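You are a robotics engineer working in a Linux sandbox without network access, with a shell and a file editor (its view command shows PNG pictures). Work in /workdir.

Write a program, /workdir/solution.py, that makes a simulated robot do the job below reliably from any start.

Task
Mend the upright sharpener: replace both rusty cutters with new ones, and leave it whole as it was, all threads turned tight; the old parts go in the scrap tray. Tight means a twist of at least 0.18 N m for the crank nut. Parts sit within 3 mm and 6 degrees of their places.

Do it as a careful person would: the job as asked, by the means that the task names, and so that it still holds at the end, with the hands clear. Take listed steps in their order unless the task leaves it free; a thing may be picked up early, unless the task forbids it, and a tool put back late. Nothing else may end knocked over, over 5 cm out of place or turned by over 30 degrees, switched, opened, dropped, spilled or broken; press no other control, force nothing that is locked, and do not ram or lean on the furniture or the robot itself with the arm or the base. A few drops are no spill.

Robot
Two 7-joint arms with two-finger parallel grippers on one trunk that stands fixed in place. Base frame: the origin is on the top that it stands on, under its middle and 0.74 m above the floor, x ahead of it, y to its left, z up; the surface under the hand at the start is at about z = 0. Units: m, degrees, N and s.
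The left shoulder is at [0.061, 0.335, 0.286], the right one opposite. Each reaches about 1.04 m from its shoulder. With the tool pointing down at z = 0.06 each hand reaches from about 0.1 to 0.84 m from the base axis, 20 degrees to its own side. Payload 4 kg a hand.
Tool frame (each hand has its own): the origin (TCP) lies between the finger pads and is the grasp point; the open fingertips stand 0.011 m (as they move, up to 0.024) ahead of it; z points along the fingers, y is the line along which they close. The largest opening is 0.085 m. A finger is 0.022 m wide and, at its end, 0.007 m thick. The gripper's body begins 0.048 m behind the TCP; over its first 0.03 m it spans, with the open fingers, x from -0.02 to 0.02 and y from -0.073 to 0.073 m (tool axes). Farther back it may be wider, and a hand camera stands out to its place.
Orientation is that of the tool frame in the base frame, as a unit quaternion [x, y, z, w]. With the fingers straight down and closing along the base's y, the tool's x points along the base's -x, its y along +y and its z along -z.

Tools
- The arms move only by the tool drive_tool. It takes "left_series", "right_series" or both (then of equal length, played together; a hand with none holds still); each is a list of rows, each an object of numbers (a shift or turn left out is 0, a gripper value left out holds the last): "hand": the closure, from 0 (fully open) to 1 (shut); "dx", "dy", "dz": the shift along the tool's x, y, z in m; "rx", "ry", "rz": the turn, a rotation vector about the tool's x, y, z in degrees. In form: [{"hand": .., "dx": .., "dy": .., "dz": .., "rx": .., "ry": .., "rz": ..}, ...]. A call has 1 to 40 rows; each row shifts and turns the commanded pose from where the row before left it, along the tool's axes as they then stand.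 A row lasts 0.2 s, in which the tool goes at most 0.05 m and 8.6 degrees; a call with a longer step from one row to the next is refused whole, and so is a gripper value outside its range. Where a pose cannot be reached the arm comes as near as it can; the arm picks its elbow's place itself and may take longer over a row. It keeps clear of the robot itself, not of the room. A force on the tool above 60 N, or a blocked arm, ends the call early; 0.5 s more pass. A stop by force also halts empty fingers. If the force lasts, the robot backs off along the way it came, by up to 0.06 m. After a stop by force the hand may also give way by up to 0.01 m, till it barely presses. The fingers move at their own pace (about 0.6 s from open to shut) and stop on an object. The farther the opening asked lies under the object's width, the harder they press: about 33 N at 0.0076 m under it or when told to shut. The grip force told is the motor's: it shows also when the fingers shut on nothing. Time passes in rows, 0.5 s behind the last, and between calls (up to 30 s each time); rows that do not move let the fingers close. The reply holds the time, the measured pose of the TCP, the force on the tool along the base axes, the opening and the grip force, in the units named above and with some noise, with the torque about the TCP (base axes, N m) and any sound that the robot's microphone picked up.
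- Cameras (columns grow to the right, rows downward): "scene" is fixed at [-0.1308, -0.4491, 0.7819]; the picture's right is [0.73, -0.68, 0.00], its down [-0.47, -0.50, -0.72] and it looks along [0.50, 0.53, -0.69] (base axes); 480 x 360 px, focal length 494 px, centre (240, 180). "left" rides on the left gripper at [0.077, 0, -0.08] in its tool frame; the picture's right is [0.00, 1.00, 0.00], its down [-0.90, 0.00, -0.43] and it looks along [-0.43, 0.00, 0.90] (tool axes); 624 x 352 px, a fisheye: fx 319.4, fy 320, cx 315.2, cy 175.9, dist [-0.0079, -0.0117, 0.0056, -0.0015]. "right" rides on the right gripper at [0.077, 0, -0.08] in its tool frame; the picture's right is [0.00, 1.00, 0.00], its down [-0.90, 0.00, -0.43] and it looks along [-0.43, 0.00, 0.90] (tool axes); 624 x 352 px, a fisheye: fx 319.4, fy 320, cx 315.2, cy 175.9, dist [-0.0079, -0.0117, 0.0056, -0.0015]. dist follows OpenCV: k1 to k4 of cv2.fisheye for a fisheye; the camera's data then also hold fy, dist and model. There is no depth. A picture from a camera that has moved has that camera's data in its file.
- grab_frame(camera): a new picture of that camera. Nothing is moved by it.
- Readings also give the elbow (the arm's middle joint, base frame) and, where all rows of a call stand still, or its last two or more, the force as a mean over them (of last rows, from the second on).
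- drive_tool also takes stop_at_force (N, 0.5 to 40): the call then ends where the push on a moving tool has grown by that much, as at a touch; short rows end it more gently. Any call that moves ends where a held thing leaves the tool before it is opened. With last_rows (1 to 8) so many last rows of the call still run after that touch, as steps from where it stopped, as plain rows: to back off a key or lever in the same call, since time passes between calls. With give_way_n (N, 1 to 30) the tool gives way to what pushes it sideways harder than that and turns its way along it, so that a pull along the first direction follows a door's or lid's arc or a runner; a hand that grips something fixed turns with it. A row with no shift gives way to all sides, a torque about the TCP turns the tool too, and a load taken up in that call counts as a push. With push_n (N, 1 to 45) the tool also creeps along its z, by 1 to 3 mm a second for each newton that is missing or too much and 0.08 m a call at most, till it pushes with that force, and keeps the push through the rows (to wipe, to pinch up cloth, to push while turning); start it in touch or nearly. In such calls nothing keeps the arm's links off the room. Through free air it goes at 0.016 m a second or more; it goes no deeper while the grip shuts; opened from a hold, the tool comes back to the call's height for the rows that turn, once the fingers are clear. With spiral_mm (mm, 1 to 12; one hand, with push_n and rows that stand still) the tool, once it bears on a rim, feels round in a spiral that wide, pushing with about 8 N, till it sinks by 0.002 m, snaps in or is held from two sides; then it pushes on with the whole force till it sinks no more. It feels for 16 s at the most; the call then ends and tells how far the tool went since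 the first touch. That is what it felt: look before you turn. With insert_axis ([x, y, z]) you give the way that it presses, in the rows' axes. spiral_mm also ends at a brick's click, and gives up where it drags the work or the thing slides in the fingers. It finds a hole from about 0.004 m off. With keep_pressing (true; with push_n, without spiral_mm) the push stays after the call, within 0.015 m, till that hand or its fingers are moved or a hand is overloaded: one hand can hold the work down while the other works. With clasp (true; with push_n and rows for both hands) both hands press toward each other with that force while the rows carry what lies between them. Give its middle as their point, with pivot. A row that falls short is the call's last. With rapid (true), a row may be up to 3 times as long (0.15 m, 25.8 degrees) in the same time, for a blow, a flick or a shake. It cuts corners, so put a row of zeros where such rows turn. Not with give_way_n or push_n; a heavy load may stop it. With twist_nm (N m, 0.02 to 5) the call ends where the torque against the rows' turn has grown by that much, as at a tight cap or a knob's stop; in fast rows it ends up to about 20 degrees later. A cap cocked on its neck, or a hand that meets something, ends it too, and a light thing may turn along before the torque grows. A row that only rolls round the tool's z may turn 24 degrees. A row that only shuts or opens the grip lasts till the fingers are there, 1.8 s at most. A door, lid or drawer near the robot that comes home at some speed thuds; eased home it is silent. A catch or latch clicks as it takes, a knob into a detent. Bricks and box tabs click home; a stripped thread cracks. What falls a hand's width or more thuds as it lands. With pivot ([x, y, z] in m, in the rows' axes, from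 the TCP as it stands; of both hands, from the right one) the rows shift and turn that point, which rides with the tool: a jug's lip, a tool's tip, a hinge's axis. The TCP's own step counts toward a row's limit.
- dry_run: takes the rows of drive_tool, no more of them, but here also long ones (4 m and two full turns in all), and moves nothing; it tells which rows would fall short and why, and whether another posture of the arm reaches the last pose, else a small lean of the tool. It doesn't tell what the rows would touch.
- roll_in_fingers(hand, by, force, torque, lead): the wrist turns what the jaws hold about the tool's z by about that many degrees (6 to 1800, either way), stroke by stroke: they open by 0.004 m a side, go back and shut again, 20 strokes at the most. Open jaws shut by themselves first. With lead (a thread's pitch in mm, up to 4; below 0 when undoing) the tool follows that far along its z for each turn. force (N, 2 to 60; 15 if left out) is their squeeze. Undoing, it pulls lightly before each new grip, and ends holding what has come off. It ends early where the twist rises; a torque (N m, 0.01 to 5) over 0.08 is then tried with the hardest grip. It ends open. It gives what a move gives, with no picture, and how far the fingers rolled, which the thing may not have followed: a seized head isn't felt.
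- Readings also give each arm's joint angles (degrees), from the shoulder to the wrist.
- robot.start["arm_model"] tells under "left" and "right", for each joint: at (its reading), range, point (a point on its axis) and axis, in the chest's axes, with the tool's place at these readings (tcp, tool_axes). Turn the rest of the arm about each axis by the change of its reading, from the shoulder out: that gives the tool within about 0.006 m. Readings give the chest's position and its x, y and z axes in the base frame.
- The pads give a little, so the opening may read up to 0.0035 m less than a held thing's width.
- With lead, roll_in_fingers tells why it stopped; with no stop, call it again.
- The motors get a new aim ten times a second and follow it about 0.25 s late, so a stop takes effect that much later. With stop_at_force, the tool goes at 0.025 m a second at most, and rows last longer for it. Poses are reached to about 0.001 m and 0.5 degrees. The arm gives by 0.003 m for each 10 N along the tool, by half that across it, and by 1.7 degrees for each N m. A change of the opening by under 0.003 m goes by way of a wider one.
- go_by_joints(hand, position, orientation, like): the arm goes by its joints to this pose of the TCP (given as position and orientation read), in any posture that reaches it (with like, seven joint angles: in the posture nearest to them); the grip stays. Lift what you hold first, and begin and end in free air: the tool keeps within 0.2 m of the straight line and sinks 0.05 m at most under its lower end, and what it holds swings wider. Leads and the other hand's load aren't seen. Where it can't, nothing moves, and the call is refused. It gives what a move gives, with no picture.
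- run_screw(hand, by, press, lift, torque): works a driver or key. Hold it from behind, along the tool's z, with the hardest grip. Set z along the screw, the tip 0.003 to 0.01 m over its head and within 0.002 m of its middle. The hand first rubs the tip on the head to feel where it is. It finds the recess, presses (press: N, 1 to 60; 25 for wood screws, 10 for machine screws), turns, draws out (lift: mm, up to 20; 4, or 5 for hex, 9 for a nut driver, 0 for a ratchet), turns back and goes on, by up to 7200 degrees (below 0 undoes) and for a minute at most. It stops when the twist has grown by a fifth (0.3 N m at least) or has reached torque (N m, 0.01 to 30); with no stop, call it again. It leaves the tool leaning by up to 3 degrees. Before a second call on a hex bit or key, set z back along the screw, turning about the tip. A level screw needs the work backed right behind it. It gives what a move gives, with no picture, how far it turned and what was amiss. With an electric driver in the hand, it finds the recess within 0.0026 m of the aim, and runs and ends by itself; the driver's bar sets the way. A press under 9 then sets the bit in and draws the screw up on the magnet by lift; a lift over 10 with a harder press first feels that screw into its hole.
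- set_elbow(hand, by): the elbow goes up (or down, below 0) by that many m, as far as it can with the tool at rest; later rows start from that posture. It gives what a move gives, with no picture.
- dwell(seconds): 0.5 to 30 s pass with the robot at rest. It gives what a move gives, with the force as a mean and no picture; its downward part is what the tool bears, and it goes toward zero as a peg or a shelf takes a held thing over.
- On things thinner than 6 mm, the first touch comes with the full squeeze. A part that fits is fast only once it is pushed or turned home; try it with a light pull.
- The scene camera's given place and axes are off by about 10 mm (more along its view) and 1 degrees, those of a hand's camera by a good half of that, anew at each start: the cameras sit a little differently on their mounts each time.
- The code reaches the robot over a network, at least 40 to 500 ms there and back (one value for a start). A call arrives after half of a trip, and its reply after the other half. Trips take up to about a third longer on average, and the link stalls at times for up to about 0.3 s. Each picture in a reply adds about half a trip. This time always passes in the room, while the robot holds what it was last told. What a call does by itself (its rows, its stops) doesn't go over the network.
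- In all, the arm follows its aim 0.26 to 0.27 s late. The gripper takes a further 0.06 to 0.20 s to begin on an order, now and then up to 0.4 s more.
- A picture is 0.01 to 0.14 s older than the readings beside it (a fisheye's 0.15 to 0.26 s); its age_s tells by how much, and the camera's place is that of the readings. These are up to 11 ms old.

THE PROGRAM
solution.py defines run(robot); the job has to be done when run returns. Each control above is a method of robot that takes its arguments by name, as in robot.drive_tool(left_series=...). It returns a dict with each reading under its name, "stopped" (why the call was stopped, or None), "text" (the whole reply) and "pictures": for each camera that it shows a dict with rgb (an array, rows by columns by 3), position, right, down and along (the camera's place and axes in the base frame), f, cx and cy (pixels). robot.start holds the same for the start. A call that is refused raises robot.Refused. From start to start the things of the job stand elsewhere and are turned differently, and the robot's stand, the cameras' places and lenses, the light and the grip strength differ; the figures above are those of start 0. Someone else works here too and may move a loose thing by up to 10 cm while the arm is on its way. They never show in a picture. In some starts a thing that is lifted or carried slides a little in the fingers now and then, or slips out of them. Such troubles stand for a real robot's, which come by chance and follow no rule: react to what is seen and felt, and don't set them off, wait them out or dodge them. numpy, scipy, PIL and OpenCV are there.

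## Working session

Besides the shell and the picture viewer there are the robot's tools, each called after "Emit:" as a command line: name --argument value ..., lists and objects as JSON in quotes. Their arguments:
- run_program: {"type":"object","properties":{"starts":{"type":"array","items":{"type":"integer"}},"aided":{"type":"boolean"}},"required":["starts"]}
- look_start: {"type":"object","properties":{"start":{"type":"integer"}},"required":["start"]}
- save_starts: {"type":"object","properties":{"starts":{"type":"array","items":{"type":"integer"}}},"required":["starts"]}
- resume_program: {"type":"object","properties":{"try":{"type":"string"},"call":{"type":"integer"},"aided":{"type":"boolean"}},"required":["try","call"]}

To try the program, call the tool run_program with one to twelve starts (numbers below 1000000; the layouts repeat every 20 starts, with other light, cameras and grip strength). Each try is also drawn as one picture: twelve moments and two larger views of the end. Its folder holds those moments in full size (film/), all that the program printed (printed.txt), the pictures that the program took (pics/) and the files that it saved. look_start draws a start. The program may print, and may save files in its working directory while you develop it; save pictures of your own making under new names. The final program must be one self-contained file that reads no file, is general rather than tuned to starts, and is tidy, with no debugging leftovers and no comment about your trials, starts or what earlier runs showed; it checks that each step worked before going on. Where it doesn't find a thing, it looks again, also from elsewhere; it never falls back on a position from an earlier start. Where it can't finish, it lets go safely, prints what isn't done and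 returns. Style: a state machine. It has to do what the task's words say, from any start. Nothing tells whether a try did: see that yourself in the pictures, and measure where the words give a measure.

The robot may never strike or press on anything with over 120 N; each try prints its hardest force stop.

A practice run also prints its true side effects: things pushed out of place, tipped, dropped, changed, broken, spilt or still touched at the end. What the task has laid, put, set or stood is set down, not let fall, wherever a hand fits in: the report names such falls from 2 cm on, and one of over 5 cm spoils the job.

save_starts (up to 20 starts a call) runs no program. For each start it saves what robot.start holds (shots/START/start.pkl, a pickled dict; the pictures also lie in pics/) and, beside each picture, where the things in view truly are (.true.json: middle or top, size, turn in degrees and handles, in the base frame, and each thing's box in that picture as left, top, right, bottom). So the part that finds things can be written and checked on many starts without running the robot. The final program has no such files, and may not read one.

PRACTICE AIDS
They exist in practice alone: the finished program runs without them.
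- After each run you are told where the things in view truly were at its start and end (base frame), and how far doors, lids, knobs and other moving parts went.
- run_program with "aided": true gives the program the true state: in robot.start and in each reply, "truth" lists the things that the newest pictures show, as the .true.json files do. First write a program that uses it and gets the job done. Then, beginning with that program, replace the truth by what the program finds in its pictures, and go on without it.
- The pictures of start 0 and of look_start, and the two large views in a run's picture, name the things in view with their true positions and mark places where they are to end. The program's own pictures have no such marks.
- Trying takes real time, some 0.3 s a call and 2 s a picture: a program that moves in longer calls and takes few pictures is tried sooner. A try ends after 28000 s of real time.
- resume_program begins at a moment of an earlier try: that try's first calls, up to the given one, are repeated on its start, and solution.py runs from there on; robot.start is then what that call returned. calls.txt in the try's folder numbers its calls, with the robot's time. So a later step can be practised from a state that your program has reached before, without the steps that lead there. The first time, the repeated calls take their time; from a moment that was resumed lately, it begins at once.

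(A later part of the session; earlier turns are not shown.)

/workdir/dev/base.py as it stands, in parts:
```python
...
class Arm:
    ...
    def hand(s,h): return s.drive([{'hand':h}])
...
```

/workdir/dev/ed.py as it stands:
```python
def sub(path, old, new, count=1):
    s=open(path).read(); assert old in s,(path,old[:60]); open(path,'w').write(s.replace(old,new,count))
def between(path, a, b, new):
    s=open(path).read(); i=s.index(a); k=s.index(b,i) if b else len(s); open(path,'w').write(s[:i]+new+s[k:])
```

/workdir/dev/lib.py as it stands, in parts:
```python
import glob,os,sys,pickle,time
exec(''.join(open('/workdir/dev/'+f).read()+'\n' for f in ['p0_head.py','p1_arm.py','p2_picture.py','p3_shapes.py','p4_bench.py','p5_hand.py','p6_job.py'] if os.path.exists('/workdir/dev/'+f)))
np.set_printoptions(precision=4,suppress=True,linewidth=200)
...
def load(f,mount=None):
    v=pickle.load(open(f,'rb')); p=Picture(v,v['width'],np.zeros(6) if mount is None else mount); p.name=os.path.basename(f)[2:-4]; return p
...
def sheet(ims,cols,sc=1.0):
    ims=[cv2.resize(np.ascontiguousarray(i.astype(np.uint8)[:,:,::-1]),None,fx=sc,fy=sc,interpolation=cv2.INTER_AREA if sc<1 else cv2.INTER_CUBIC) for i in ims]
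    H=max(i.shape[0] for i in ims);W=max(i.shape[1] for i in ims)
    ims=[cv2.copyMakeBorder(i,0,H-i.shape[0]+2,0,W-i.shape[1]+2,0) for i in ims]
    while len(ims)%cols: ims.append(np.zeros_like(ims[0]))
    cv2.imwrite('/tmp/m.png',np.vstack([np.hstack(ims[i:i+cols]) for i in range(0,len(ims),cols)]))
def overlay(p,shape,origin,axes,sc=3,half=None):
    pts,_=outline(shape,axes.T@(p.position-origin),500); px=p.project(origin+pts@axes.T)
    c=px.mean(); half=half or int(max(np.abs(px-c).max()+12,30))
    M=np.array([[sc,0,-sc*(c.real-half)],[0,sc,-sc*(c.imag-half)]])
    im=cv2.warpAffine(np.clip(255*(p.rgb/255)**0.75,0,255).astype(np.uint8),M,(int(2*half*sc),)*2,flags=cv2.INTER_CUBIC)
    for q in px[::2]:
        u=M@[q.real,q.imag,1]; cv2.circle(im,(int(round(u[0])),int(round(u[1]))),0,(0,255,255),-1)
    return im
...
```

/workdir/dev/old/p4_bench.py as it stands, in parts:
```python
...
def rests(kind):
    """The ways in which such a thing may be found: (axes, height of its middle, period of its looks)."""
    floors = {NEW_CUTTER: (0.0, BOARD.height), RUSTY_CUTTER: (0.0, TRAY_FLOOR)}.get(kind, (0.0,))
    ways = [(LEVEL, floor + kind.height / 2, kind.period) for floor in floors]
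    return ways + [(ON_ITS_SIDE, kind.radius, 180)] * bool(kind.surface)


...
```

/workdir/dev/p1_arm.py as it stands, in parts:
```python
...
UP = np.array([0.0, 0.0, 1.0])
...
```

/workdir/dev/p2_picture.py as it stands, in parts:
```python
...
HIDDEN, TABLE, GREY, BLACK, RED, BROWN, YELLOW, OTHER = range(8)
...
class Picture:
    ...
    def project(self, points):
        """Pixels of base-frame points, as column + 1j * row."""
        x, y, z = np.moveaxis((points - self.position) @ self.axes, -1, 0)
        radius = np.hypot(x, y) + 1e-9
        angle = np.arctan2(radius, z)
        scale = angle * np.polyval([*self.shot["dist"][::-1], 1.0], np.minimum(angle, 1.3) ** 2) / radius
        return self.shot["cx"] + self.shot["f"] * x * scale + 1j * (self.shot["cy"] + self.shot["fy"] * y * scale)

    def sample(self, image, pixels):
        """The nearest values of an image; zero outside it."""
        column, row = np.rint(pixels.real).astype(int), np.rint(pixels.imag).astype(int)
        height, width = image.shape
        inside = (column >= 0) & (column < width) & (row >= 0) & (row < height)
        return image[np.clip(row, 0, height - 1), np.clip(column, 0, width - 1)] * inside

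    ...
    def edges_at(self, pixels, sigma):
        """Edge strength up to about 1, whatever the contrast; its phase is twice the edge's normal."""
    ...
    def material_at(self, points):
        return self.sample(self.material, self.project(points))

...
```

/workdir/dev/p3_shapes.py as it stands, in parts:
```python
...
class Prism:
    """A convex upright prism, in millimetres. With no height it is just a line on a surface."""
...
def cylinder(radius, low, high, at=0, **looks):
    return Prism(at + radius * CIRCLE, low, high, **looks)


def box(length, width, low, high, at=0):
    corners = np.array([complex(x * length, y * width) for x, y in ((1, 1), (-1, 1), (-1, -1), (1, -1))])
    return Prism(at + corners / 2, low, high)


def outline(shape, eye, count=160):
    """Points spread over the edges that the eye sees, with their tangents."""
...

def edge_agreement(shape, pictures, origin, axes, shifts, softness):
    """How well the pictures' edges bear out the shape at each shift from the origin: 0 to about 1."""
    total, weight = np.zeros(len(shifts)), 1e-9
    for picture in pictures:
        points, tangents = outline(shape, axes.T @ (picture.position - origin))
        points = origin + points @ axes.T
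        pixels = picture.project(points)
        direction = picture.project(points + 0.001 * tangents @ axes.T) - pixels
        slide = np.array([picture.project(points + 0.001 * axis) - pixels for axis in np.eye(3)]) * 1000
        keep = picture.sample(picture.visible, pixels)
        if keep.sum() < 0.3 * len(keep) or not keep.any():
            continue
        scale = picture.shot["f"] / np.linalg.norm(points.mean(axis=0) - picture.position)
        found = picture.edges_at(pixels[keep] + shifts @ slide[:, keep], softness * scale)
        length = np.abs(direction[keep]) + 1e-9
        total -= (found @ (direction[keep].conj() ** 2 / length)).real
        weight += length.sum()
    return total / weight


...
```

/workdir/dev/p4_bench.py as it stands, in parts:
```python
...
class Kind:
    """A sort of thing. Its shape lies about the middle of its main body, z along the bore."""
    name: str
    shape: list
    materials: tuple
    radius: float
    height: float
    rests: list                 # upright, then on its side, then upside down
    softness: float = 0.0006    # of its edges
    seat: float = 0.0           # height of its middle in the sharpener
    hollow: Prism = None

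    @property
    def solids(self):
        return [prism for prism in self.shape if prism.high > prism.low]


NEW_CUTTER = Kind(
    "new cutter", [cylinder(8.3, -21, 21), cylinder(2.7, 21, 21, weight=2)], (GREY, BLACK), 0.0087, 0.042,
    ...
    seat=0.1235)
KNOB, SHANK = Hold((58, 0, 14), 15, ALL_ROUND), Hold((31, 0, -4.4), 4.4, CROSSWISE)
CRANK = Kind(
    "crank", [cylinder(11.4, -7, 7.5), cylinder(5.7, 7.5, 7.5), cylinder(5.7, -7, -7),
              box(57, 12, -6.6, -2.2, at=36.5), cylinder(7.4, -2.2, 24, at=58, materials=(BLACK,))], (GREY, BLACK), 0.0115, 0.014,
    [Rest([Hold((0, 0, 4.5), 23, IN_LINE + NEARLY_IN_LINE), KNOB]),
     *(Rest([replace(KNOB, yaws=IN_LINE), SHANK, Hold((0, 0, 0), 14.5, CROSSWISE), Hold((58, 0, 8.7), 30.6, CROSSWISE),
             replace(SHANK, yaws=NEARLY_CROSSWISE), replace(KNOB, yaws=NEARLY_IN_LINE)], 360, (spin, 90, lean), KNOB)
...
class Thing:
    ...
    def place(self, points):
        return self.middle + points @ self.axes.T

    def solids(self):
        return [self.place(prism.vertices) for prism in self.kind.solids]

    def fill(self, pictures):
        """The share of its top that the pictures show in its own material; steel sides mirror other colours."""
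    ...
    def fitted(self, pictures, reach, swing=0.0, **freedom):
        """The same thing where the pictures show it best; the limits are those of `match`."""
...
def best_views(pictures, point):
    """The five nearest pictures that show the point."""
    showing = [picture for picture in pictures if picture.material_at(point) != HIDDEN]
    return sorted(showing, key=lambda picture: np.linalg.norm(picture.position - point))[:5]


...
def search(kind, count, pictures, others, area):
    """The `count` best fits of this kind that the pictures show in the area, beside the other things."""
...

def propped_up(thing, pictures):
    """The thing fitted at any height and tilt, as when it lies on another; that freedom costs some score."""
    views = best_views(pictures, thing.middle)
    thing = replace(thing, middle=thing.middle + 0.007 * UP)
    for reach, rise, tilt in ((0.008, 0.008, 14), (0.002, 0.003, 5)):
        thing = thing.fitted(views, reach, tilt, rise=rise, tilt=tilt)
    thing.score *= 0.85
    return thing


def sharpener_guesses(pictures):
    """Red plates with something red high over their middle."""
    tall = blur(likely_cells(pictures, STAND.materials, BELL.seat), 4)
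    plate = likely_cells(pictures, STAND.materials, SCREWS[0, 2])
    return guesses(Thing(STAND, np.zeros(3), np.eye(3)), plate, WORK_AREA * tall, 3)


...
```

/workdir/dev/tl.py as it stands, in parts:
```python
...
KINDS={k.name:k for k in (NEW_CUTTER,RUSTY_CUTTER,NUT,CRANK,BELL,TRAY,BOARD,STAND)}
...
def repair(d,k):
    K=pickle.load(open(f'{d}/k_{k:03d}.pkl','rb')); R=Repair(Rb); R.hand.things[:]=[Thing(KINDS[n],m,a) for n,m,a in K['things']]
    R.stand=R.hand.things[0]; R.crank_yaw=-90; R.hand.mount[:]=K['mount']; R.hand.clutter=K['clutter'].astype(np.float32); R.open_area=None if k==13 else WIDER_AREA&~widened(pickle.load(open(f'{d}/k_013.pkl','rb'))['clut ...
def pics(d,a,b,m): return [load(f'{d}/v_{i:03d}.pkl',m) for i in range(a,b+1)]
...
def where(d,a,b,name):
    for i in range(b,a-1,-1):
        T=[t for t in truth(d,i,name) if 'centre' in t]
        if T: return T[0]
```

View /tmp/m.png

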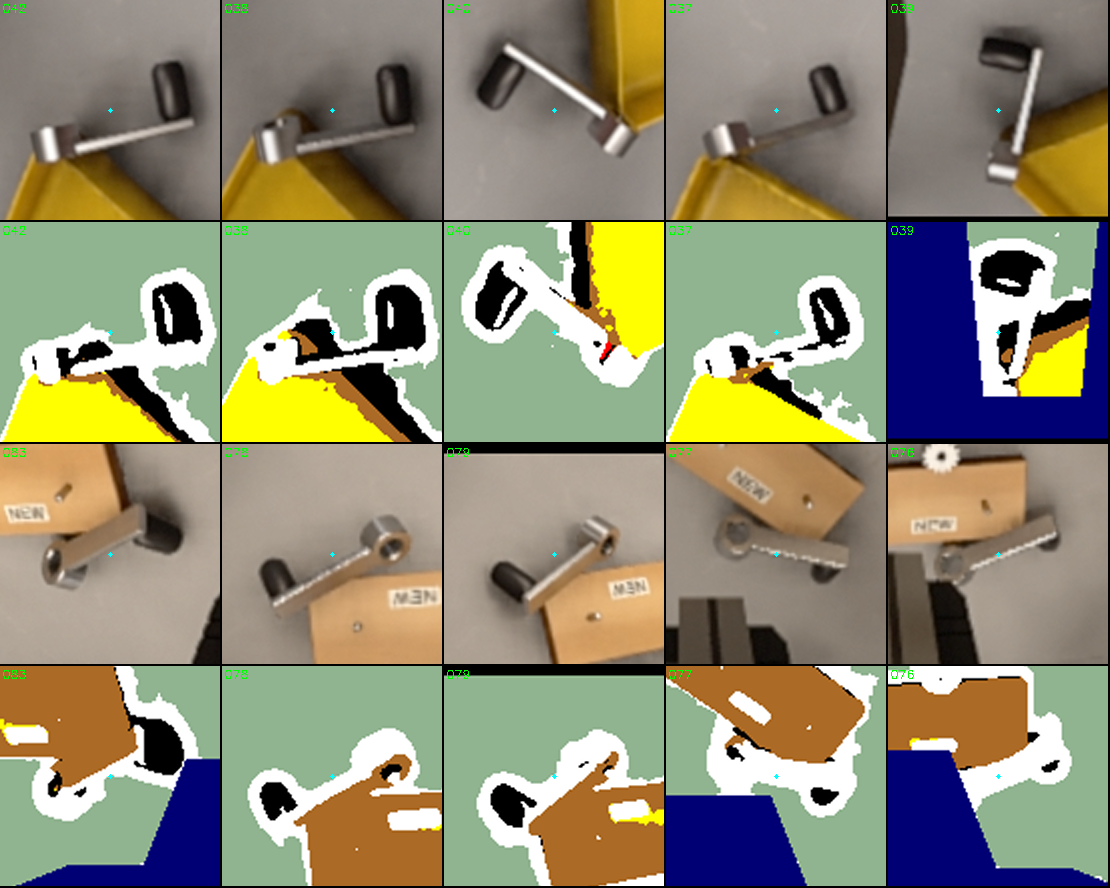

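```bash
cat > /tmp/t26.py <<'E'
exec(open('/workdir/dev/tl.py').read())
import re
cases=[]
for d in sorted(glob.glob('/workdir/runs/02[0-9]_start*'))+sorted(glob.glob('/workdir/runs/03[0-9]_start*')):
    if not os.path.exists(d+'/k_013.pkl') or not os.path.exists(d+'/v_013.pkl'): continue
    log=open(d+'/log.txt').read().split('\n'); n=0; first=None; seen=set(); prev=13; name=None
    for l in log:
        m=re.search(r'picture (\d+)',l)
        if m: n=int(m[1])
        m=re.search(r'the (crank nut|crank|bell housing|new cutter|rusty cutter) slipped',l) or re.search(r'PRACTICE DROP (crank nut|crank|bell housing|new cutter|rusty cutter)',l)
        if m: name=m[1]
        if l.startswith('> recover'): first=n+1
        if l.startswith('> take_stock') and first and name:
            if os.path.exists(f'{d}/k_{n:03d}.pkl'):
                T={}
                for i in range(first,n+1):
                    for t in pickle.load(open(f'{d}/v_{i:03d}.pkl','rb'))['truth'] or []:
                        if t['name']==name and 'centre' in t: T[tuple(np.round(t['centre'],2))]=t
                cases.append((d,first,n,name,list(T.values())))
                print(d[14:],first,n,name,[(t['centre'],t['tilt']) for t in T.values()])
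            first=name=None
pickle.dump(cases,open('/workdir/dev/cases.pkl','wb'))
E
cd /tmp && python3 t26.py | sed 's/housing//; s/, /,/g'
```

```text
021_start11 14 26 crank nut [([0.166,-0.018,0.008],0)]
021_start11 27 39 crank [([0.38,-0.146,0.01],90)]
021_start11 46 58 rusty cutter [([0.213,-0.121,0.009],89),([0.28,-0.053,0.061],0)]
021_start11 59 71 rusty cutter [([0.28,-0.053,0.061],0),([0.213,-0.121,0.009],89)]
021_start11 95 107 new cutter [([0.28,-0.087,0.061],0),([0.39,0.137,0.009],89)]
021_start13 14 26 crank nut [([0.33,-0.02,0.134],0)]
021_start13 41 53 new cutter [([0.218,0.084,0.009],89),([0.309,0.266,0.021],0)]
021_start18 15 27 crank [([0.139,0.138,0.01],90)]
021_start18 49 61 bell  [([0.361,-0.463,0.034],0)]
021_start18 64 76 bell  [([0.374,-0.417,0.034],0)]
021_start19 16 28 bell  [([0.699,-0.334,0.032],90)]
021_start19 36 48 rusty cutter [([0.293,-0.094,0.021],0),([0.295,-0.194,0.025],0)]
021_start19 51 63 rusty cutter [([0.314,-0.079,0.009],89),([0.295,-0.194,0.025],0)]
021_start19 72 84 new cutter [([0.33,0.013,0.061],0),([0.484,0.224,0.009],89)]
024_start14 16 28 bell  [([0.18,0.096,0.034],0)]
024_start14 41 53 rusty cutter [([0.356,-0.256,0.009],89),([0.295,-0.302,0.025],0)]
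024_start17 14 26 crank nut [([0.392,0.064,0.008],180)]
024_start8 24 36 rusty cutter [([0.31,-0.257,0.021],0),([0.293,-0.459,0.025],0)]
024_start8 75 87 crank [([0.157,-0.176,0.01],90)]
024_start9 15 27 crank [([0.451,0.264,0.009],165)]
027_start17 14 26 crank nut [([0.371,0.035,0.008],180)]
027_start17 60 72 bell  [([0.32,0.017,0.036],149)]
027_start2 22 34 rusty cutter [([0.33,0.047,0.061],0),([0.316,-0.066,0.009],89)]
027_start2 48 60 new cutter [([0.224,0.181,0.021],0),([0.354,-0.048,0.009],89)]
027_start8 15 27 crank [([0.219,-0.018,0.016],0)]
027_start8 41 53 rusty cutter [([0.36,-0.352,0.021],180),([0.294,-0.46,0.025],0)]
027_start8 86 98 crank nut [([0.275,0.114,0.008],0)]
027_start9 15 27 crank [([0.345,-0.182,0.01],90)]
027_start9 33 45 bell  [([0.359,0.118,0.034],0)]
027_start9 62 74 new cutter [([0.18,-0.099,0.021],0),([0.173,0.006,0.009],89)]
027_start9 84 96 new cutter [([0.28,-0.087,0.061],0),([0.354,-0.547,0.009],89)]
028_start1 16 28 bell  [([-0.014,0.197,0.034],0)]
028_start10 22 34 rusty cutter [([0.295,-0.036,0.009],89),([0.33,0.097,0.061],0)]
028_start10 48 60 new cutter [([0.384,0.143,0.021],0),([0.435,0.015,0.009],89)]
028_start10 68 80 new cutter [([0.237,0.021,0.009],89),([0.435,0.015,0.009],89)]
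028_start10 89 101 new cutter [([0.318,-0.064,0.009],89),([0.435,0.015,0.009],89)]
028_start10 115 127 new cutter [([0.348,-0.008,0.009],89),([0.435,0.015,0.009],89)]
028_start10 135 147 new cutter [([0.326,0.003,0.009],89),([0.435,0.015,0.009],89)]
028_start10 161 173 new cutter [([0.346,0.012,0.021],0),([0.435,0.015,0.009],89)]
028_start10 181 193 new cutter [([0.404,0.017,0.009],89),([0.436,0.014,0.009],89)]
028_start10 226 238 new cutter [([0.33,0.062,0.061],0),([0.448,0.005,0.009],89)]
028_start11 14 26 crank nut [([0.388,-0.241,0.016],90)]
028_start11 32 44 crank [([0.19,0.075,0.011],127)]
028_start12 22 34 rusty cutter [([0.33,0.047,0.061],0),([0.316,-0.076,0.021],0)]
028_start12 48 60 new cutter [([0.325,0.099,0.021],0),([0.332,-0.107,0.009],89)]
028_start12 68 80 new cutter [([0.364,-0.085,0.009],89),([0.307,-0.111,0.009],89)]
028_start12 93 105 new cutter [([0.285,-0.083,0.009],89),([0.307,-0.112,0.009],89)]
028_start12 132 144 new cutter [([0.346,-0.057,0.021],0),([0.307,-0.112,0.009],89)]
028_start12 152 164 new cutter [([0.345,-0.057,0.021],0),([0.307,-0.112,0.009],89)]
028_start12 172 184 new cutter [([0.345,-0.081,0.009],89),([0.307,-0.112,0.009],89)]
028_start12 193 205 new cutter [([0.459,-0.171,0.009],89),([0.307,-0.112,0.009],89)]
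028_start12 219 231 new cutter [([0.461,-0.17,0.009],89),([0.366,-0.124,0.021],0)]
028_start17 14 26 crank nut [([0.408,-0.047,0.008],0)]
028_start17 34 46 crank nut [([0.412,-0.065,0.008],0)]
028_start17 54 66 crank nut [([0.211,-0.053,0.012],37)]
028_start17 80 92 crank nut [([0.185,-0.04,0.008],0)]
028_start17 108 120 crank nut [([0.607,-0.05,0.008],0)]
028_start3 14 26 crank nut [([0.253,-0.035,0.008],180)]
028_start3 34 46 crank nut [([0.249,-0.024,0.008],180)]
028_start3 74 86 crank nut [([0.203,-0.022,0.008],0)]
028_start3 94 106 crank nut [([0.299,0.027,0.008],180)]
028_start3 134 146 crank nut [([0.167,0.049,0.008],0)]
028_start3 154 166 crank nut [([0.244,-0.037,0.008],0)]
028_start3 174 186 crank nut [([0.194,0.006,0.008],180)]
028_start3 194 206 crank nut [([0.159,-0.042,0.008],180)]
028_start5 16 28 bell  [([0.28,0.03,0.068],0)]
028_start5 42 54 bell  [([0.395,-0.228,0.034],0)]
028_start5 62 74 bell  [([0.355,0.074,0.032],90)]
028_start5 92 104 bell  [([0.428,0.059,0.033],90)]
028_start8 15 27 crank [([0.236,-0.313,0.025],95)]
```

```bash
cat > /tmp/t27.py <<'E'
exec(open('/workdir/dev/tl.py').read())
def pose_scores(thing, pictures, middles, axes, softness):
    edges, length, filled = np.zeros(len(middles)), 1e-9, []
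    for picture in pictures:
        points, tangents = outline(thing.kind.shape, thing.axes.T @ (picture.position - thing.middle), 70)
        pixels, ahead = (picture.project(middles[:, None] + p @ axes.transpose(0, 2, 1)) for p in (points, points + 0.001 * tangents))
        scale = picture.shot["f"] / np.linalg.norm(thing.middle - picture.position)
        direction = ahead - pixels
        found = picture.edges_at(pixels, softness * scale) * picture.sample(picture.visible, pixels)
        edges -= (found * direction.conj() ** 2 / (np.abs(direction) + 1e-9)).real.sum(axis=1)
        length += np.abs(direction).sum(axis=1)
        for prism in thing.kind.solids:
            inner = (prism.vertices[::7] + prism.vertices.mean(axis=0)) / 2
            seen = picture.material_at(middles[:, None] + inner @ axes.transpose(0, 2, 1))
            filled.append((np.isin(seen, prism.materials or thing.kind.materials).mean(axis=1) + (seen != TABLE).mean(axis=1)) / 2)
    return edges / length * np.mean(filled, axis=0) ** 2

def propped2(thing, pictures, N=1200, sched=(1,0.7,0.5,0.35,0.22,0.14,0.08)):
    views, chance = best_views(pictures, thing.middle), np.random.default_rng(0)
    centre = np.mean([prism.vertices.mean(axis=0) for prism in thing.kind.solids], axis=0)
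    thing = replace(thing, middle=thing.middle + 0.006 * UP)
    middles, axes = thing.middle[None], thing.axes[None]
    for spread in sched:
        parent = chance.integers(len(middles), size=N)
        turned = Rotation.from_rotvec(spread * chance.normal(size=(N, 3)) * (0.4, 0.4, 0.2)).as_matrix() @ axes[parent]
        middles = middles[parent] + (axes[parent] - turned) @ centre + spread * chance.normal(size=(N, 3)) * (0.005, 0.005, 0.008)
        best = np.argsort(-pose_scores(thing, views, middles, turned, 0.0007 + 0.002 * spread))[:12]
        middles, axes = middles[best], turned[best]
        thing = Thing(thing.kind, middles[0], axes[0])
    thing = thing.fitted(views, 0.001, 3, rise=0.001, tilt=3); thing.score *= 0.85
    return thing
def centre(t): return t.place(np.array([0.0275,0,0.0085])) if t.kind is CRANK else t.middle
def tilt(t): return math.degrees(math.acos(np.clip(t.axes[2,2],-1,1)))
old=propped_up
for run,k,name in (('028_start8',27,'crank'),('028_start8',42,'crank'),('028_start11',44,'crank'),('028_start11',85,'crank'),('028_start17',66,'crank nut'),('027_start17',72,'bell housing')):
    d='/workdir/runs/'+run; R=repair(d,k); P=pics(d,k-12,k,R.hand.mount); T=where(d,k-12,k,name); K=KINDS[name]
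    others=[t for t in R.hand.things if t.kind is not K]; print(run,k,T['centre'],T['tilt'])
    seeds=[]
    def spy(t,p): seeds.append((t,p)); return t
    propped_up=spy; F=search(K,1,P,others,R.open_area)
    print('   plain',centre(F[0]),'%.0f %.2f'%(tilt(F[0]),F[0].score))
    for t,p in seeds:
        t0=time.time(); a=old(t,p); t1=time.time(); b=propped2(t,p); t2=time.time()
        print('   seed %.2f off %3.0f r%d | old %.2f off %3.0f tilt %3.0f | new %.2f off %3.0f tilt %3.0f | %.1f %.1f s'%(t.score,1000*np.linalg.norm(centre(t)-T['centre']),K.rests.index(t.rest),a.score,1000*np.linalg.norm(centre(a)-T['centre']),tilt(a),b.score,1000*np.linalg.norm(centre(b)-T['centre']),tilt(b),t1-t0,t2-t1))
E
cd /tmp && python3 t27.py
```

```text
028_start8 27 [0.236, -0.313, 0.025] 95
   plain [ 0.2332 -0.3187  0.0095] 90 0.26
   seed 0.26 off  17 r2 | old 0.29 off  14 tilt  99 | new 0.32 off   2 tilt  96 | 2.5 1.7 s
   seed 0.16 off  17 r1 | old 0.16 off  22 tilt  78 | new 0.15 off  20 tilt  82 | 1.9 1.6 s
   seed 0.08 off  17 r3 | old 0.09 off  19 tilt 169 | new 0.10 off  17 tilt 163 | 1.8 1.4 s
   seed 0.07 off  11 r0 | old 0.08 off   4 tilt  18 | new 0.08 off   4 tilt  22 | 2.1 1.3 s
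   seed 0.06 off  16 r1 | old 0.10 off  13 tilt  95 | new 0.13 off   9 tilt  98 | 2.1 1.5 s
   seed 0.05 off 133 r0 | old 0.07 off 153 tilt  14 | new 0.06 off 147 tilt  29 | 2.3 1.7 s
   seed 0.05 off 149 r2 | old 0.04 off 146 tilt  84 | new 0.09 off 147 tilt  50 | 1.9 1.4 s
   seed 0.05 off 167 r1 | old 0.06 off 179 tilt  91 | new 0.06 off 175 tilt  52 | 2.2 1.9 s
   seed 0.05 off 636 r2 | old 0.06 off 644 tilt  91 | new 0.07 off 637 tilt  36 | 1.0 1.0 s
   seed 0.04 off  17 r2 | old 0.29 off  15 tilt  99 | new 0.33 off   1 tilt  95 | 2.5 2.3 s
028_start8 42 [0.236, -0.313, 0.025] 95
   plain [ 0.2299 -0.3165  0.0095] 90 0.25
   seed 0.25 off  17 r2 | old 0.25 off  11 tilt  86 | new 0.33 off   1 tilt  95 | 1.9 1.5 s
   seed 0.15 off  17 r1 | old 0.15 off  20 tilt  84 | new 0.16 off  23 tilt  83 | 2.3 2.1 s
   seed 0.10 off  17 r3 | old 0.10 off  19 tilt 174 | new 0.10 off  13 tilt 142 | 2.1 1.5 s
   seed 0.07 off 634 r2 | old 0.08 off 635 tilt  71 | new 0.10 off 641 tilt  29 | 1.1 1.0 s
   seed 0.07 off 635 r2 | old 0.08 off 641 tilt  91 | new 0.09 off 640 tilt  33 | 1.1 0.9 s
   seed 0.07 off 143 r2 | old 0.06 off 152 tilt 111 | new 0.09 off 147 tilt  59 | 1.6 1.5 s
   seed 0.07 off  11 r0 | old 0.08 off  10 tilt  11 | new 0.08 off   4 tilt  27 | 1.5 1.2 s
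   seed 0.05 off  16 r1 | old 0.09 off  13 tilt  95 | new 0.13 off  10 tilt  96 | 2.1 1.5 s
   seed 0.05 off  22 r3 | old 0.06 off  16 tilt 161 | new 0.32 off   2 tilt  98 | 1.6 1.3 s
   seed 0.05 off 641 r0 | old 0.06 off 652 tilt  10 | new 0.09 off 649 tilt  26 | 1.2 1.0 s
028_start11 44 [0.19, 0.075, 0.011] 127
   plain [0.1949 0.0734 0.0091] 165 0.11
   seed 0.12 off 161 r0 | old 0.12 off 166 tilt   5 | new 0.20 off 167 tilt  39 | 1.3 1.3 s
   seed 0.11 off   5 r3 | old 0.09 off   5 tilt 167 | new 0.14 off   1 tilt 125 | 1.7 1.4 s
   seed 0.11 off   8 r0 | old 0.11 off   6 tilt   4 | new 0.10 off  19 tilt  38 | 1.6 1.7 s
   seed 0.11 off 160 r2 | old 0.11 off 164 tilt  89 | new 0.20 off 170 tilt  43 | 0.9 0.7 s
   seed 0.10 off   5 r1 | old 0.11 off   9 tilt  84 | new 0.09 off   5 tilt  35 | 1.6 1.4 s
   seed 0.10 off   4 r2 | old 0.11 off   7 tilt  95 | new 0.13 off  14 tilt  96 | 1.6 1.6 s
   seed 0.10 off   4 r3 | old 0.13 off  11 tilt 170 | new 0.11 off   4 tilt 149 | 1.6 1.4 s
   seed 0.08 off   6 r2 | old 0.05 off  17 tilt  85 | new 0.11 off   7 tilt 158 | 1.6 1.3 s
   seed 0.08 off   5 r0 | old 0.13 off   7 tilt  16 | new 0.12 off   4 tilt  23 | 1.5 1.2 s
   seed 0.07 off 239 r0 | old 0.06 off 236 tilt   6 | new 0.10 off 257 tilt  27 | 1.2 1.0 s
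028_start11 85 [0.19, 0.075, 0.011] 127
   plain [0.1943 0.0744 0.0091] 165 0.11
   seed 0.11 off   5 r3 | old 0.08 off   4 tilt 160 | new 0.14 off   1 tilt 122 | 2.0 1.5 s
   seed 0.11 off   5 r1 | old 0.14 off   2 tilt 113 | new 0.13 off   1 tilt 123 | 1.8 1.2 s
   seed 0.10 off   8 r0 | old 0.11 off  13 tilt  10 | new 0.09 off   4 tilt  14 | 1.4 1.3 s
   seed 0.10 off   3 r3 | old 0.10 off   9 tilt 169 | new 0.09 off   8 tilt 169 | 1.5 1.2 s
   seed 0.09 off  13 r2 | old 0.11 off  14 tilt  91 | new 0.10 off  10 tilt  91 | 1.6 1.3 s
   seed 0.08 off   2 r2 | old 0.05 off  39 tilt  83 | new 0.11 off   7 tilt 145 | 1.9 1.3 s
   seed 0.08 off  18 r1 | old 0.09 off  21 tilt  94 | new 0.08 off  16 tilt 125 | 1.6 1.3 s
   seed 0.07 off   8 r0 | old 0.12 off  11 tilt  18 | new 0.08 off   3 tilt  15 | 2.0 1.3 s
   seed 0.06 off 240 r0 | old 0.06 off 246 tilt   4 | new 0.09 off 257 tilt  28 | 1.6 1.4 s
   seed 0.06 off 395 r1 | old 0.08 off 396 tilt  88 | new 0.07 off 397 tilt  33 | 1.7 1.4 s
028_start17 66 [0.211, -0.053, 0.012] 37
   plain [ 0.2109 -0.054   0.0075] 180 0.26
   seed 0.26 off   5 r2 | old 0.28 off   1 tilt 159 | new 0.31 off   3 tilt 144 | 1.9 2.0 s
   seed 0.24 off   5 r0 | old 0.38 off   2 tilt  26 | new 0.43 off   2 tilt  35 | 1.5 1.1 s
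   seed 0.12 off   8 r1 | old 0.12 off   9 tilt  97 | new 0.31 off   2 tilt  19 | 1.6 1.1 s
   seed 0.01 off 220 r2 | old 0.00 off 222 tilt 144 | new 0.33 off 198 tilt 119 | 1.5 1.3 s
   seed 0.01 off 223 r2 | old 0.04 off 217 tilt 153 | new 0.32 off 203 tilt 118 | 1.1 1.0 s
   seed 0.00 off 206 r1 | old 0.00 off 198 tilt  58 | new 0.37 off 190 tilt 120 | 1.5 1.1 s
027_start17 72 [0.32, 0.017, 0.036] 149
   plain [0.3099 0.0251 0.034 ] 180 0.16
   seed 0.16 off  13 r3 | old 0.34 off   1 tilt 150 | new 0.39 off   1 tilt 147 | 1.7 1.3 s
   seed 0.13 off  11 r0 | old 0.18 off   9 tilt  28 | new 0.22 off  11 tilt  33 | 1.2 1.3 s
   seed 0.12 off   6 r1 | old 0.10 off  11 tilt  90 | new 0.39 off   1 tilt 147 | 1.7 1.1 s
   seed 0.11 off  15 r2 | old 0.18 off  14 tilt 163 | new 0.28 off   6 tilt 157 | 1.3 1.0 s
```

```bash
cd /tmp && python3 - <<'E'
exec(open('/tmp/t27.py').read().split("old=propped_up")[0])
ims=[]
for run,k,name in (('028_start11',44,'crank'),('028_start8',27,'crank')):
    d='/workdir/runs/'+run; R=repair(d,k); P=pics(d,k-12,k,R.hand.mount); T=where(d,k-12,k,name); K=KINDS[name]
    others=[t for t in R.hand.things if t.kind is not K]
    seeds=[]
    def spy(t,p): seeds.append((t,p)); return t
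    propped_up=spy; F=search(K,1,P,others,R.open_area)
    for t,p in seeds[:2 if '11' in run else 1]:
        b=propped2(t,p); V=best_views(p,b.middle); print(b.middle,centre(b),b.score,b.fill(V),b.score/b.fill(V)/.85,[v.name for v in V])
        ims+=[cv2.resize(overlay(v,K.shape,b.middle,b.axes,3),(280,280)) for v in V[:4]]
sheet(ims,4)
E
```

```text
[ 0.0639 -0.0254  0.0206] [ 0.0436 -0.0056  0.0158] 0.20194122939712333 1.0 0.23757791693779218 ['041', '043', '033']
[0.1831 0.1022 0.0136] [0.1908 0.0746 0.0113] 0.13838931127012627 0.450199203187251 0.3616420315335939 ['037', '042', '036', '038', '034']
[ 0.2257 -0.3383  0.0371] [ 0.2353 -0.3145  0.024 ] 0.32355444230896424 0.8744939271255061 0.43528293709321436 ['027', '023', '025', '022', '024']
```

View /tmp/m.png

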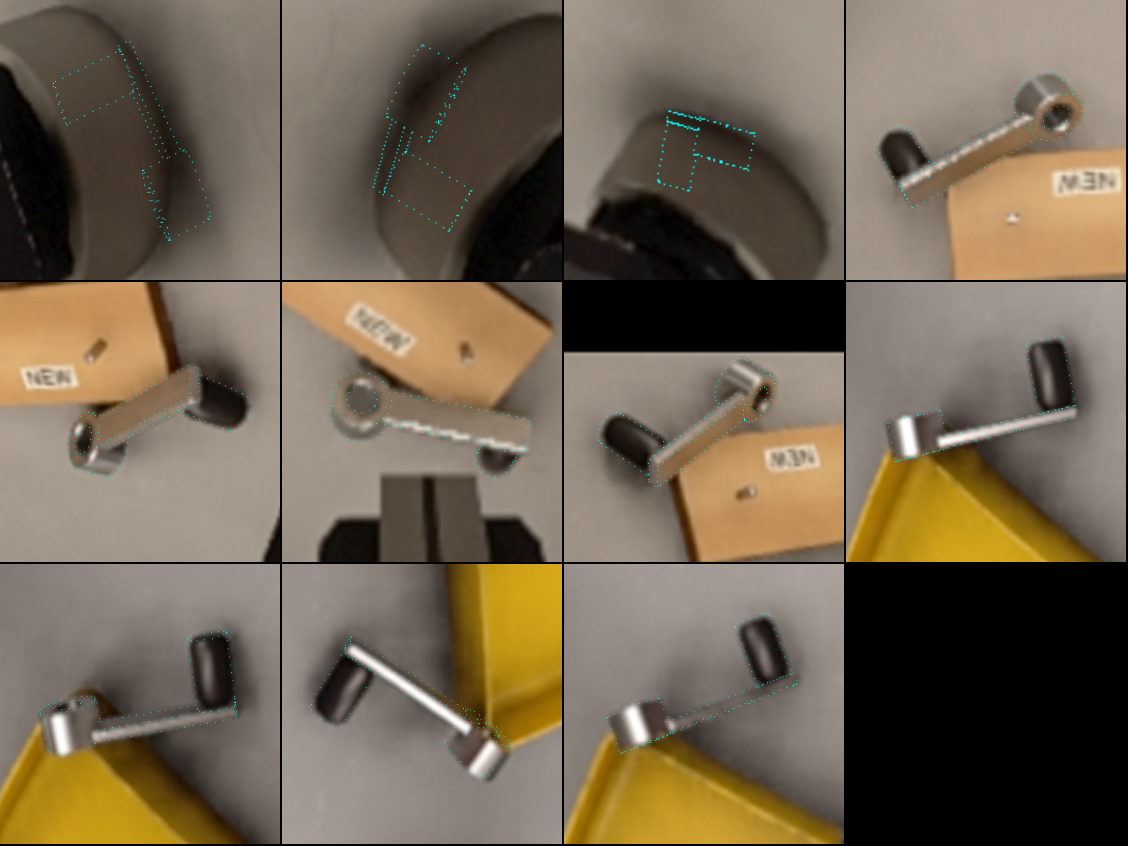

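```bash
cd /workdir/dev && cp p3_shapes.py old/p3_a.py && cp p4_bench.py old/p4_a.py && cp p5_hand.py old/p5_a.py && cp p6_job.py old/p6_a.py && python3 - <<'E'
exec(open('/workdir/dev/ed.py').read())
sub('p3_shapes.py','''def edge_agreement(shape, pictures, origin, axes, shifts, softness):
    """How well the pictures' edges bear out the shape at each shift from the origin: 0 to about 1."""''','''def edge_agreement(shape, pictures, origin, axes, shifts, softness, turns=np.eye(3)[None]):
    """How well the pictures' edges bear out the shape after each shift, and turn about the origin: 0 to about 1."""''')
sub('p3_shapes.py','''        found = picture.edges_at(pixels[keep] + shifts @ slide[:, keep], softness * scale)
''','''        swung = ((turns - np.eye(3)) @ (points - origin).T * slide).sum(axis=1)
        found = picture.edges_at((pixels + swung)[:, keep] + shifts @ slide[:, keep], softness * scale)
''')
sub('p3_shapes.py','''def box(length, width, low, high, at=0):''','''def box(length, width, low, high, at=0, **looks):''')
sub('p3_shapes.py','''Prism(at + corners / 2, low, high)''','''Prism(at + corners / 2, low, high, **looks)''')
sub('p4_bench.py','''KNOB, SHANK =''','''MIRRORED = (GREY, BLACK, RED, BROWN, YELLOW)
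KNOB, SHANK =''')
sub('p4_bench.py','''[cylinder(11.4, -7, 7.5), cylinder(5.7, 7.5, 7.5), cylinder(5.7, -7, -7),
              box(57, 12, -6.6, -2.2, at=36.5), cylinder(7.4, -2.2, 24, at=58, materials=(BLACK,))], (GREY, BLACK), 0.0115, 0.014,
''','''[cylinder(11.4, -7, 7.5, materials=MIRRORED), cylinder(5.7, 7.5, 7.5), cylinder(5.7, -7, -7),
              box(57, 12, -6.6, -2.2, at=36.5, materials=MIRRORED), cylinder(7.4, -2.2, 24, at=58, materials=(BLACK,))],
    (GREY, BLACK), 0.0115, 0.014,
''')
between('p4_bench.py','def propped_up(','def sharpener_guesses','''def propped_up(thing, pictures):
    """The thing fitted at any height and tilt, as when it leans on another; that freedom costs some score."""
    views, chance = best_views(pictures, thing.middle), np.random.default_rng(0)
    thing = replace(thing, middle=thing.middle + 0.006 * UP)
    for spread in 0.75 ** np.arange(10):
        turns = Rotation.from_rotvec(spread * chance.normal(size=(1500, 3)) * (0.4, 0.4, 0.2)).as_matrix()
        shifts = spread * chance.normal(size=(1500, 3)) * (0.005, 0.005, 0.008) + (turns - np.eye(3)) @ (thing.middle - thing.centre)
        best = edge_agreement(thing.kind.shape, views, thing.middle, thing.axes, shifts, 0.0006 + 0.002 * spread, turns).argmax()
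        thing = replace(thing, middle=thing.middle + shifts[best], axes=turns[best] @ thing.axes)
    thing = thing.fitted(views, 0.001)
    return replace(thing, score=0.85 * thing.score)


''')
sub('p4_bench.py','''    @property
    def depth(self):''','''    @property
    def centre(self):
        return np.vstack(self.solids()).mean(axis=0)

    @property
    def depth(self):''')
E
cat > /tmp/t28.py <<'E'
exec(open('/workdir/dev/tl.py').read())
def centre(t): return t.place(np.array([0.0275,0,0.0085])) if t.kind is CRANK else t.middle
def tilt(t): return math.degrees(math.acos(np.clip(t.axes[2,2],-1,1)))
new=propped_up
for run,k,name in (('028_start8',27,'crank'),('028_start8',42,'crank'),('028_start11',44,'crank'),('028_start11',85,'crank'),('028_start17',66,'crank nut'),('027_start17',72,'bell housing')):
    d='/workdir/runs/'+run; R=repair(d,k); P=pics(d,k-12,k,R.hand.mount); T=where(d,k-12,k,name); K=KINDS[name]
    others=[t for t in R.hand.things if t.kind is not K]; print(run,k,T['centre'],T['tilt'])
    seeds=[]
    def spy(t,p): seeds.append((t,p)); return t
    propped_up=spy; F=search(K,1,P,others,R.open_area); t0=time.time()
    print('   ',' | '.join('%.2f>%.2f o%.0f t%.0f'%(t.score,b.score,1000*np.linalg.norm(centre(b)-T['centre']),tilt(b)) for t,p in seeds for b in [new(t,p)]),'%.0fs'%(time.time()-t0))
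E
python3 /tmp/t28.py
```

```text
028_start8 27 [0.236, -0.313, 0.025] 95
    0.28>0.37 o1 t96 | 0.16>0.17 o25 t83 | 0.09>0.09 o24 t165 | 0.07>0.16 o12 t97 | 0.07>0.08 o2 t22 | 0.06>0.24 o4 t96 | 0.05>0.08 o146 t27 | 0.05>0.02 o141 t84 | 0.05>0.05 o166 t47 | 0.05>0.00 o641 t72 8s
028_start8 42 [0.236, -0.313, 0.025] 95
    0.27>0.26 o14 t85 | 0.16>0.16 o21 t76 | 0.10>0.09 o18 t165 | 0.07>0.10 o632 t26 | 0.07>0.08 o638 t91 | 0.07>0.05 o145 t86 | 0.07>0.08 o3 t20 | 0.07>0.09 o12 t175 | 0.06>0.37 o1 t97 | 0.06>0.09 o7 t97 7s
028_start11 44 [0.19, 0.075, 0.011] 127
    0.12>0.06 o147 t59 | 0.12>0.17 o1 t126 | 0.11>0.12 o15 t17 | 0.11>0.17 o1 t125 | 0.11>0.14 o166 t35 | 0.10>0.10 o8 t60 | 0.10>0.13 o12 t168 | 0.09>0.14 o7 t32 | 0.09>0.05 o27 t84 | 0.07>0.05 o232 t50 6s
028_start11 85 [0.19, 0.075, 0.011] 127
    0.12>0.17 o1 t123 | 0.11>0.17 o1 t123 | 0.11>0.10 o23 t93 | 0.11>0.07 o15 t33 | 0.10>0.11 o13 t160 | 0.08>0.04 o23 t83 | 0.08>0.08 o14 t13 | 0.08>0.07 o26 t74 | 0.07>0.07 o29 t111 | 0.07>0.08 o36 t59 7s
028_start17 66 [0.211, -0.053, 0.012] 37
    0.26>0.31 o3 t144 | 0.24>0.44 o2 t37 | 0.12>0.13 o8 t97 | 0.01>0.00 o218 t116 | 0.01>0.10 o216 t57 | 0.00>0.00 o198 t114 4s
027_start17 72 [0.32, 0.017, 0.036] 149
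    0.16>0.39 o1 t147 | 0.13>0.22 o11 t33 | 0.12>0.13 o5 t71 | 0.11>0.24 o13 t161 3s
```

```bash
cd /tmp && python3 - <<'E'
exec(open('/workdir/dev/tl.py').read())
for run,k,name in (('028_start11',44,'crank'),('024_start9',27,'crank'),('021_start11',39,'crank'),('027_start8',27,'crank')):
    d='/workdir/runs/'+run; R=repair(d,k); P=pics(d,k-12,k,R.hand.mount); T=where(d,k-12,k,name); K=KINDS[name]
    others=[t for t in R.hand.things if t.kind is not K]
    F=search(K,3,P,others,R.open_area)
    for b in F:
        V=best_views(P,b.middle); s=b.solids()[-1]; top=s[np.argsort(s[:,2])[24:]]; out=[]
        for pts in (0.7*top+0.3*top.mean(0),0.7*s+0.3*s.mean(0),0.4*s+0.6*s.mean(0)):
            seen=np.array([v.material_at(pts) for v in V]); out.append((seen==BLACK).sum()/max((seen!=HIDDEN).sum(),1))
        print(run,b.centre,T['centre'],'%.2f fill %.2f'%(b.score,b.fill(V)),np.round(out,2))
E
```

```text
028_start11 [0.1943 0.0744 0.0136] [0.19, 0.075, 0.011] 0.17 fill 0.55 [0.   0.63 0.79]
028_start11 [0.1931 0.0717 0.0118] [0.19, 0.075, 0.011] 0.11 fill 0.63 [0.   0.06 0.08]
028_start11 [0.0961 0.2955 0.0118] [0.19, 0.075, 0.011] 0.07 fill 0.49 [0. 0. 0.]
024_start9 [0.4521 0.2645 0.0132] [0.451, 0.264, 0.009] 0.21 fill 0.66 [0.26 0.85 1.  ]
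024_start9 [0.4582 0.2659 0.0094] [0.451, 0.264, 0.009] 0.14 fill 0.74 [0.24 0.11 0.03]
024_start9 [ 0.1729 -0.6424  0.0088] [0.451, 0.264, 0.009] 0.14 fill 0.67 [0.79 0.85 0.97]
021_start11 [ 0.3777 -0.1496  0.0094] [0.38, -0.146, 0.01] 0.34 fill 0.97 [0.9  0.92 0.78]
021_start11 [0.0457 0.3024 0.044 ] [0.38, -0.146, 0.01] 0.17 fill 0.61 [0. 0. 0.]
021_start11 [ 0.0633 -0.0111  0.0094] [0.38, -0.146, 0.01] 0.11 fill 0.83 [0.68 0.57 0.66]
027_start8 [ 0.2186 -0.0209  0.0118] [0.219, -0.018, 0.016] 0.43 fill 0.83 [0.59 0.78 0.69]
027_start8 [ 0.219  -0.018   0.0118] [0.219, -0.018, 0.016] 0.15 fill 0.62 [0.06 0.17 0.41]
027_start8 [ 0.2444 -0.0449  0.0094] [0.219, -0.018, 0.016] 0.12 fill 0.75 [0.39 0.4  0.38]
```

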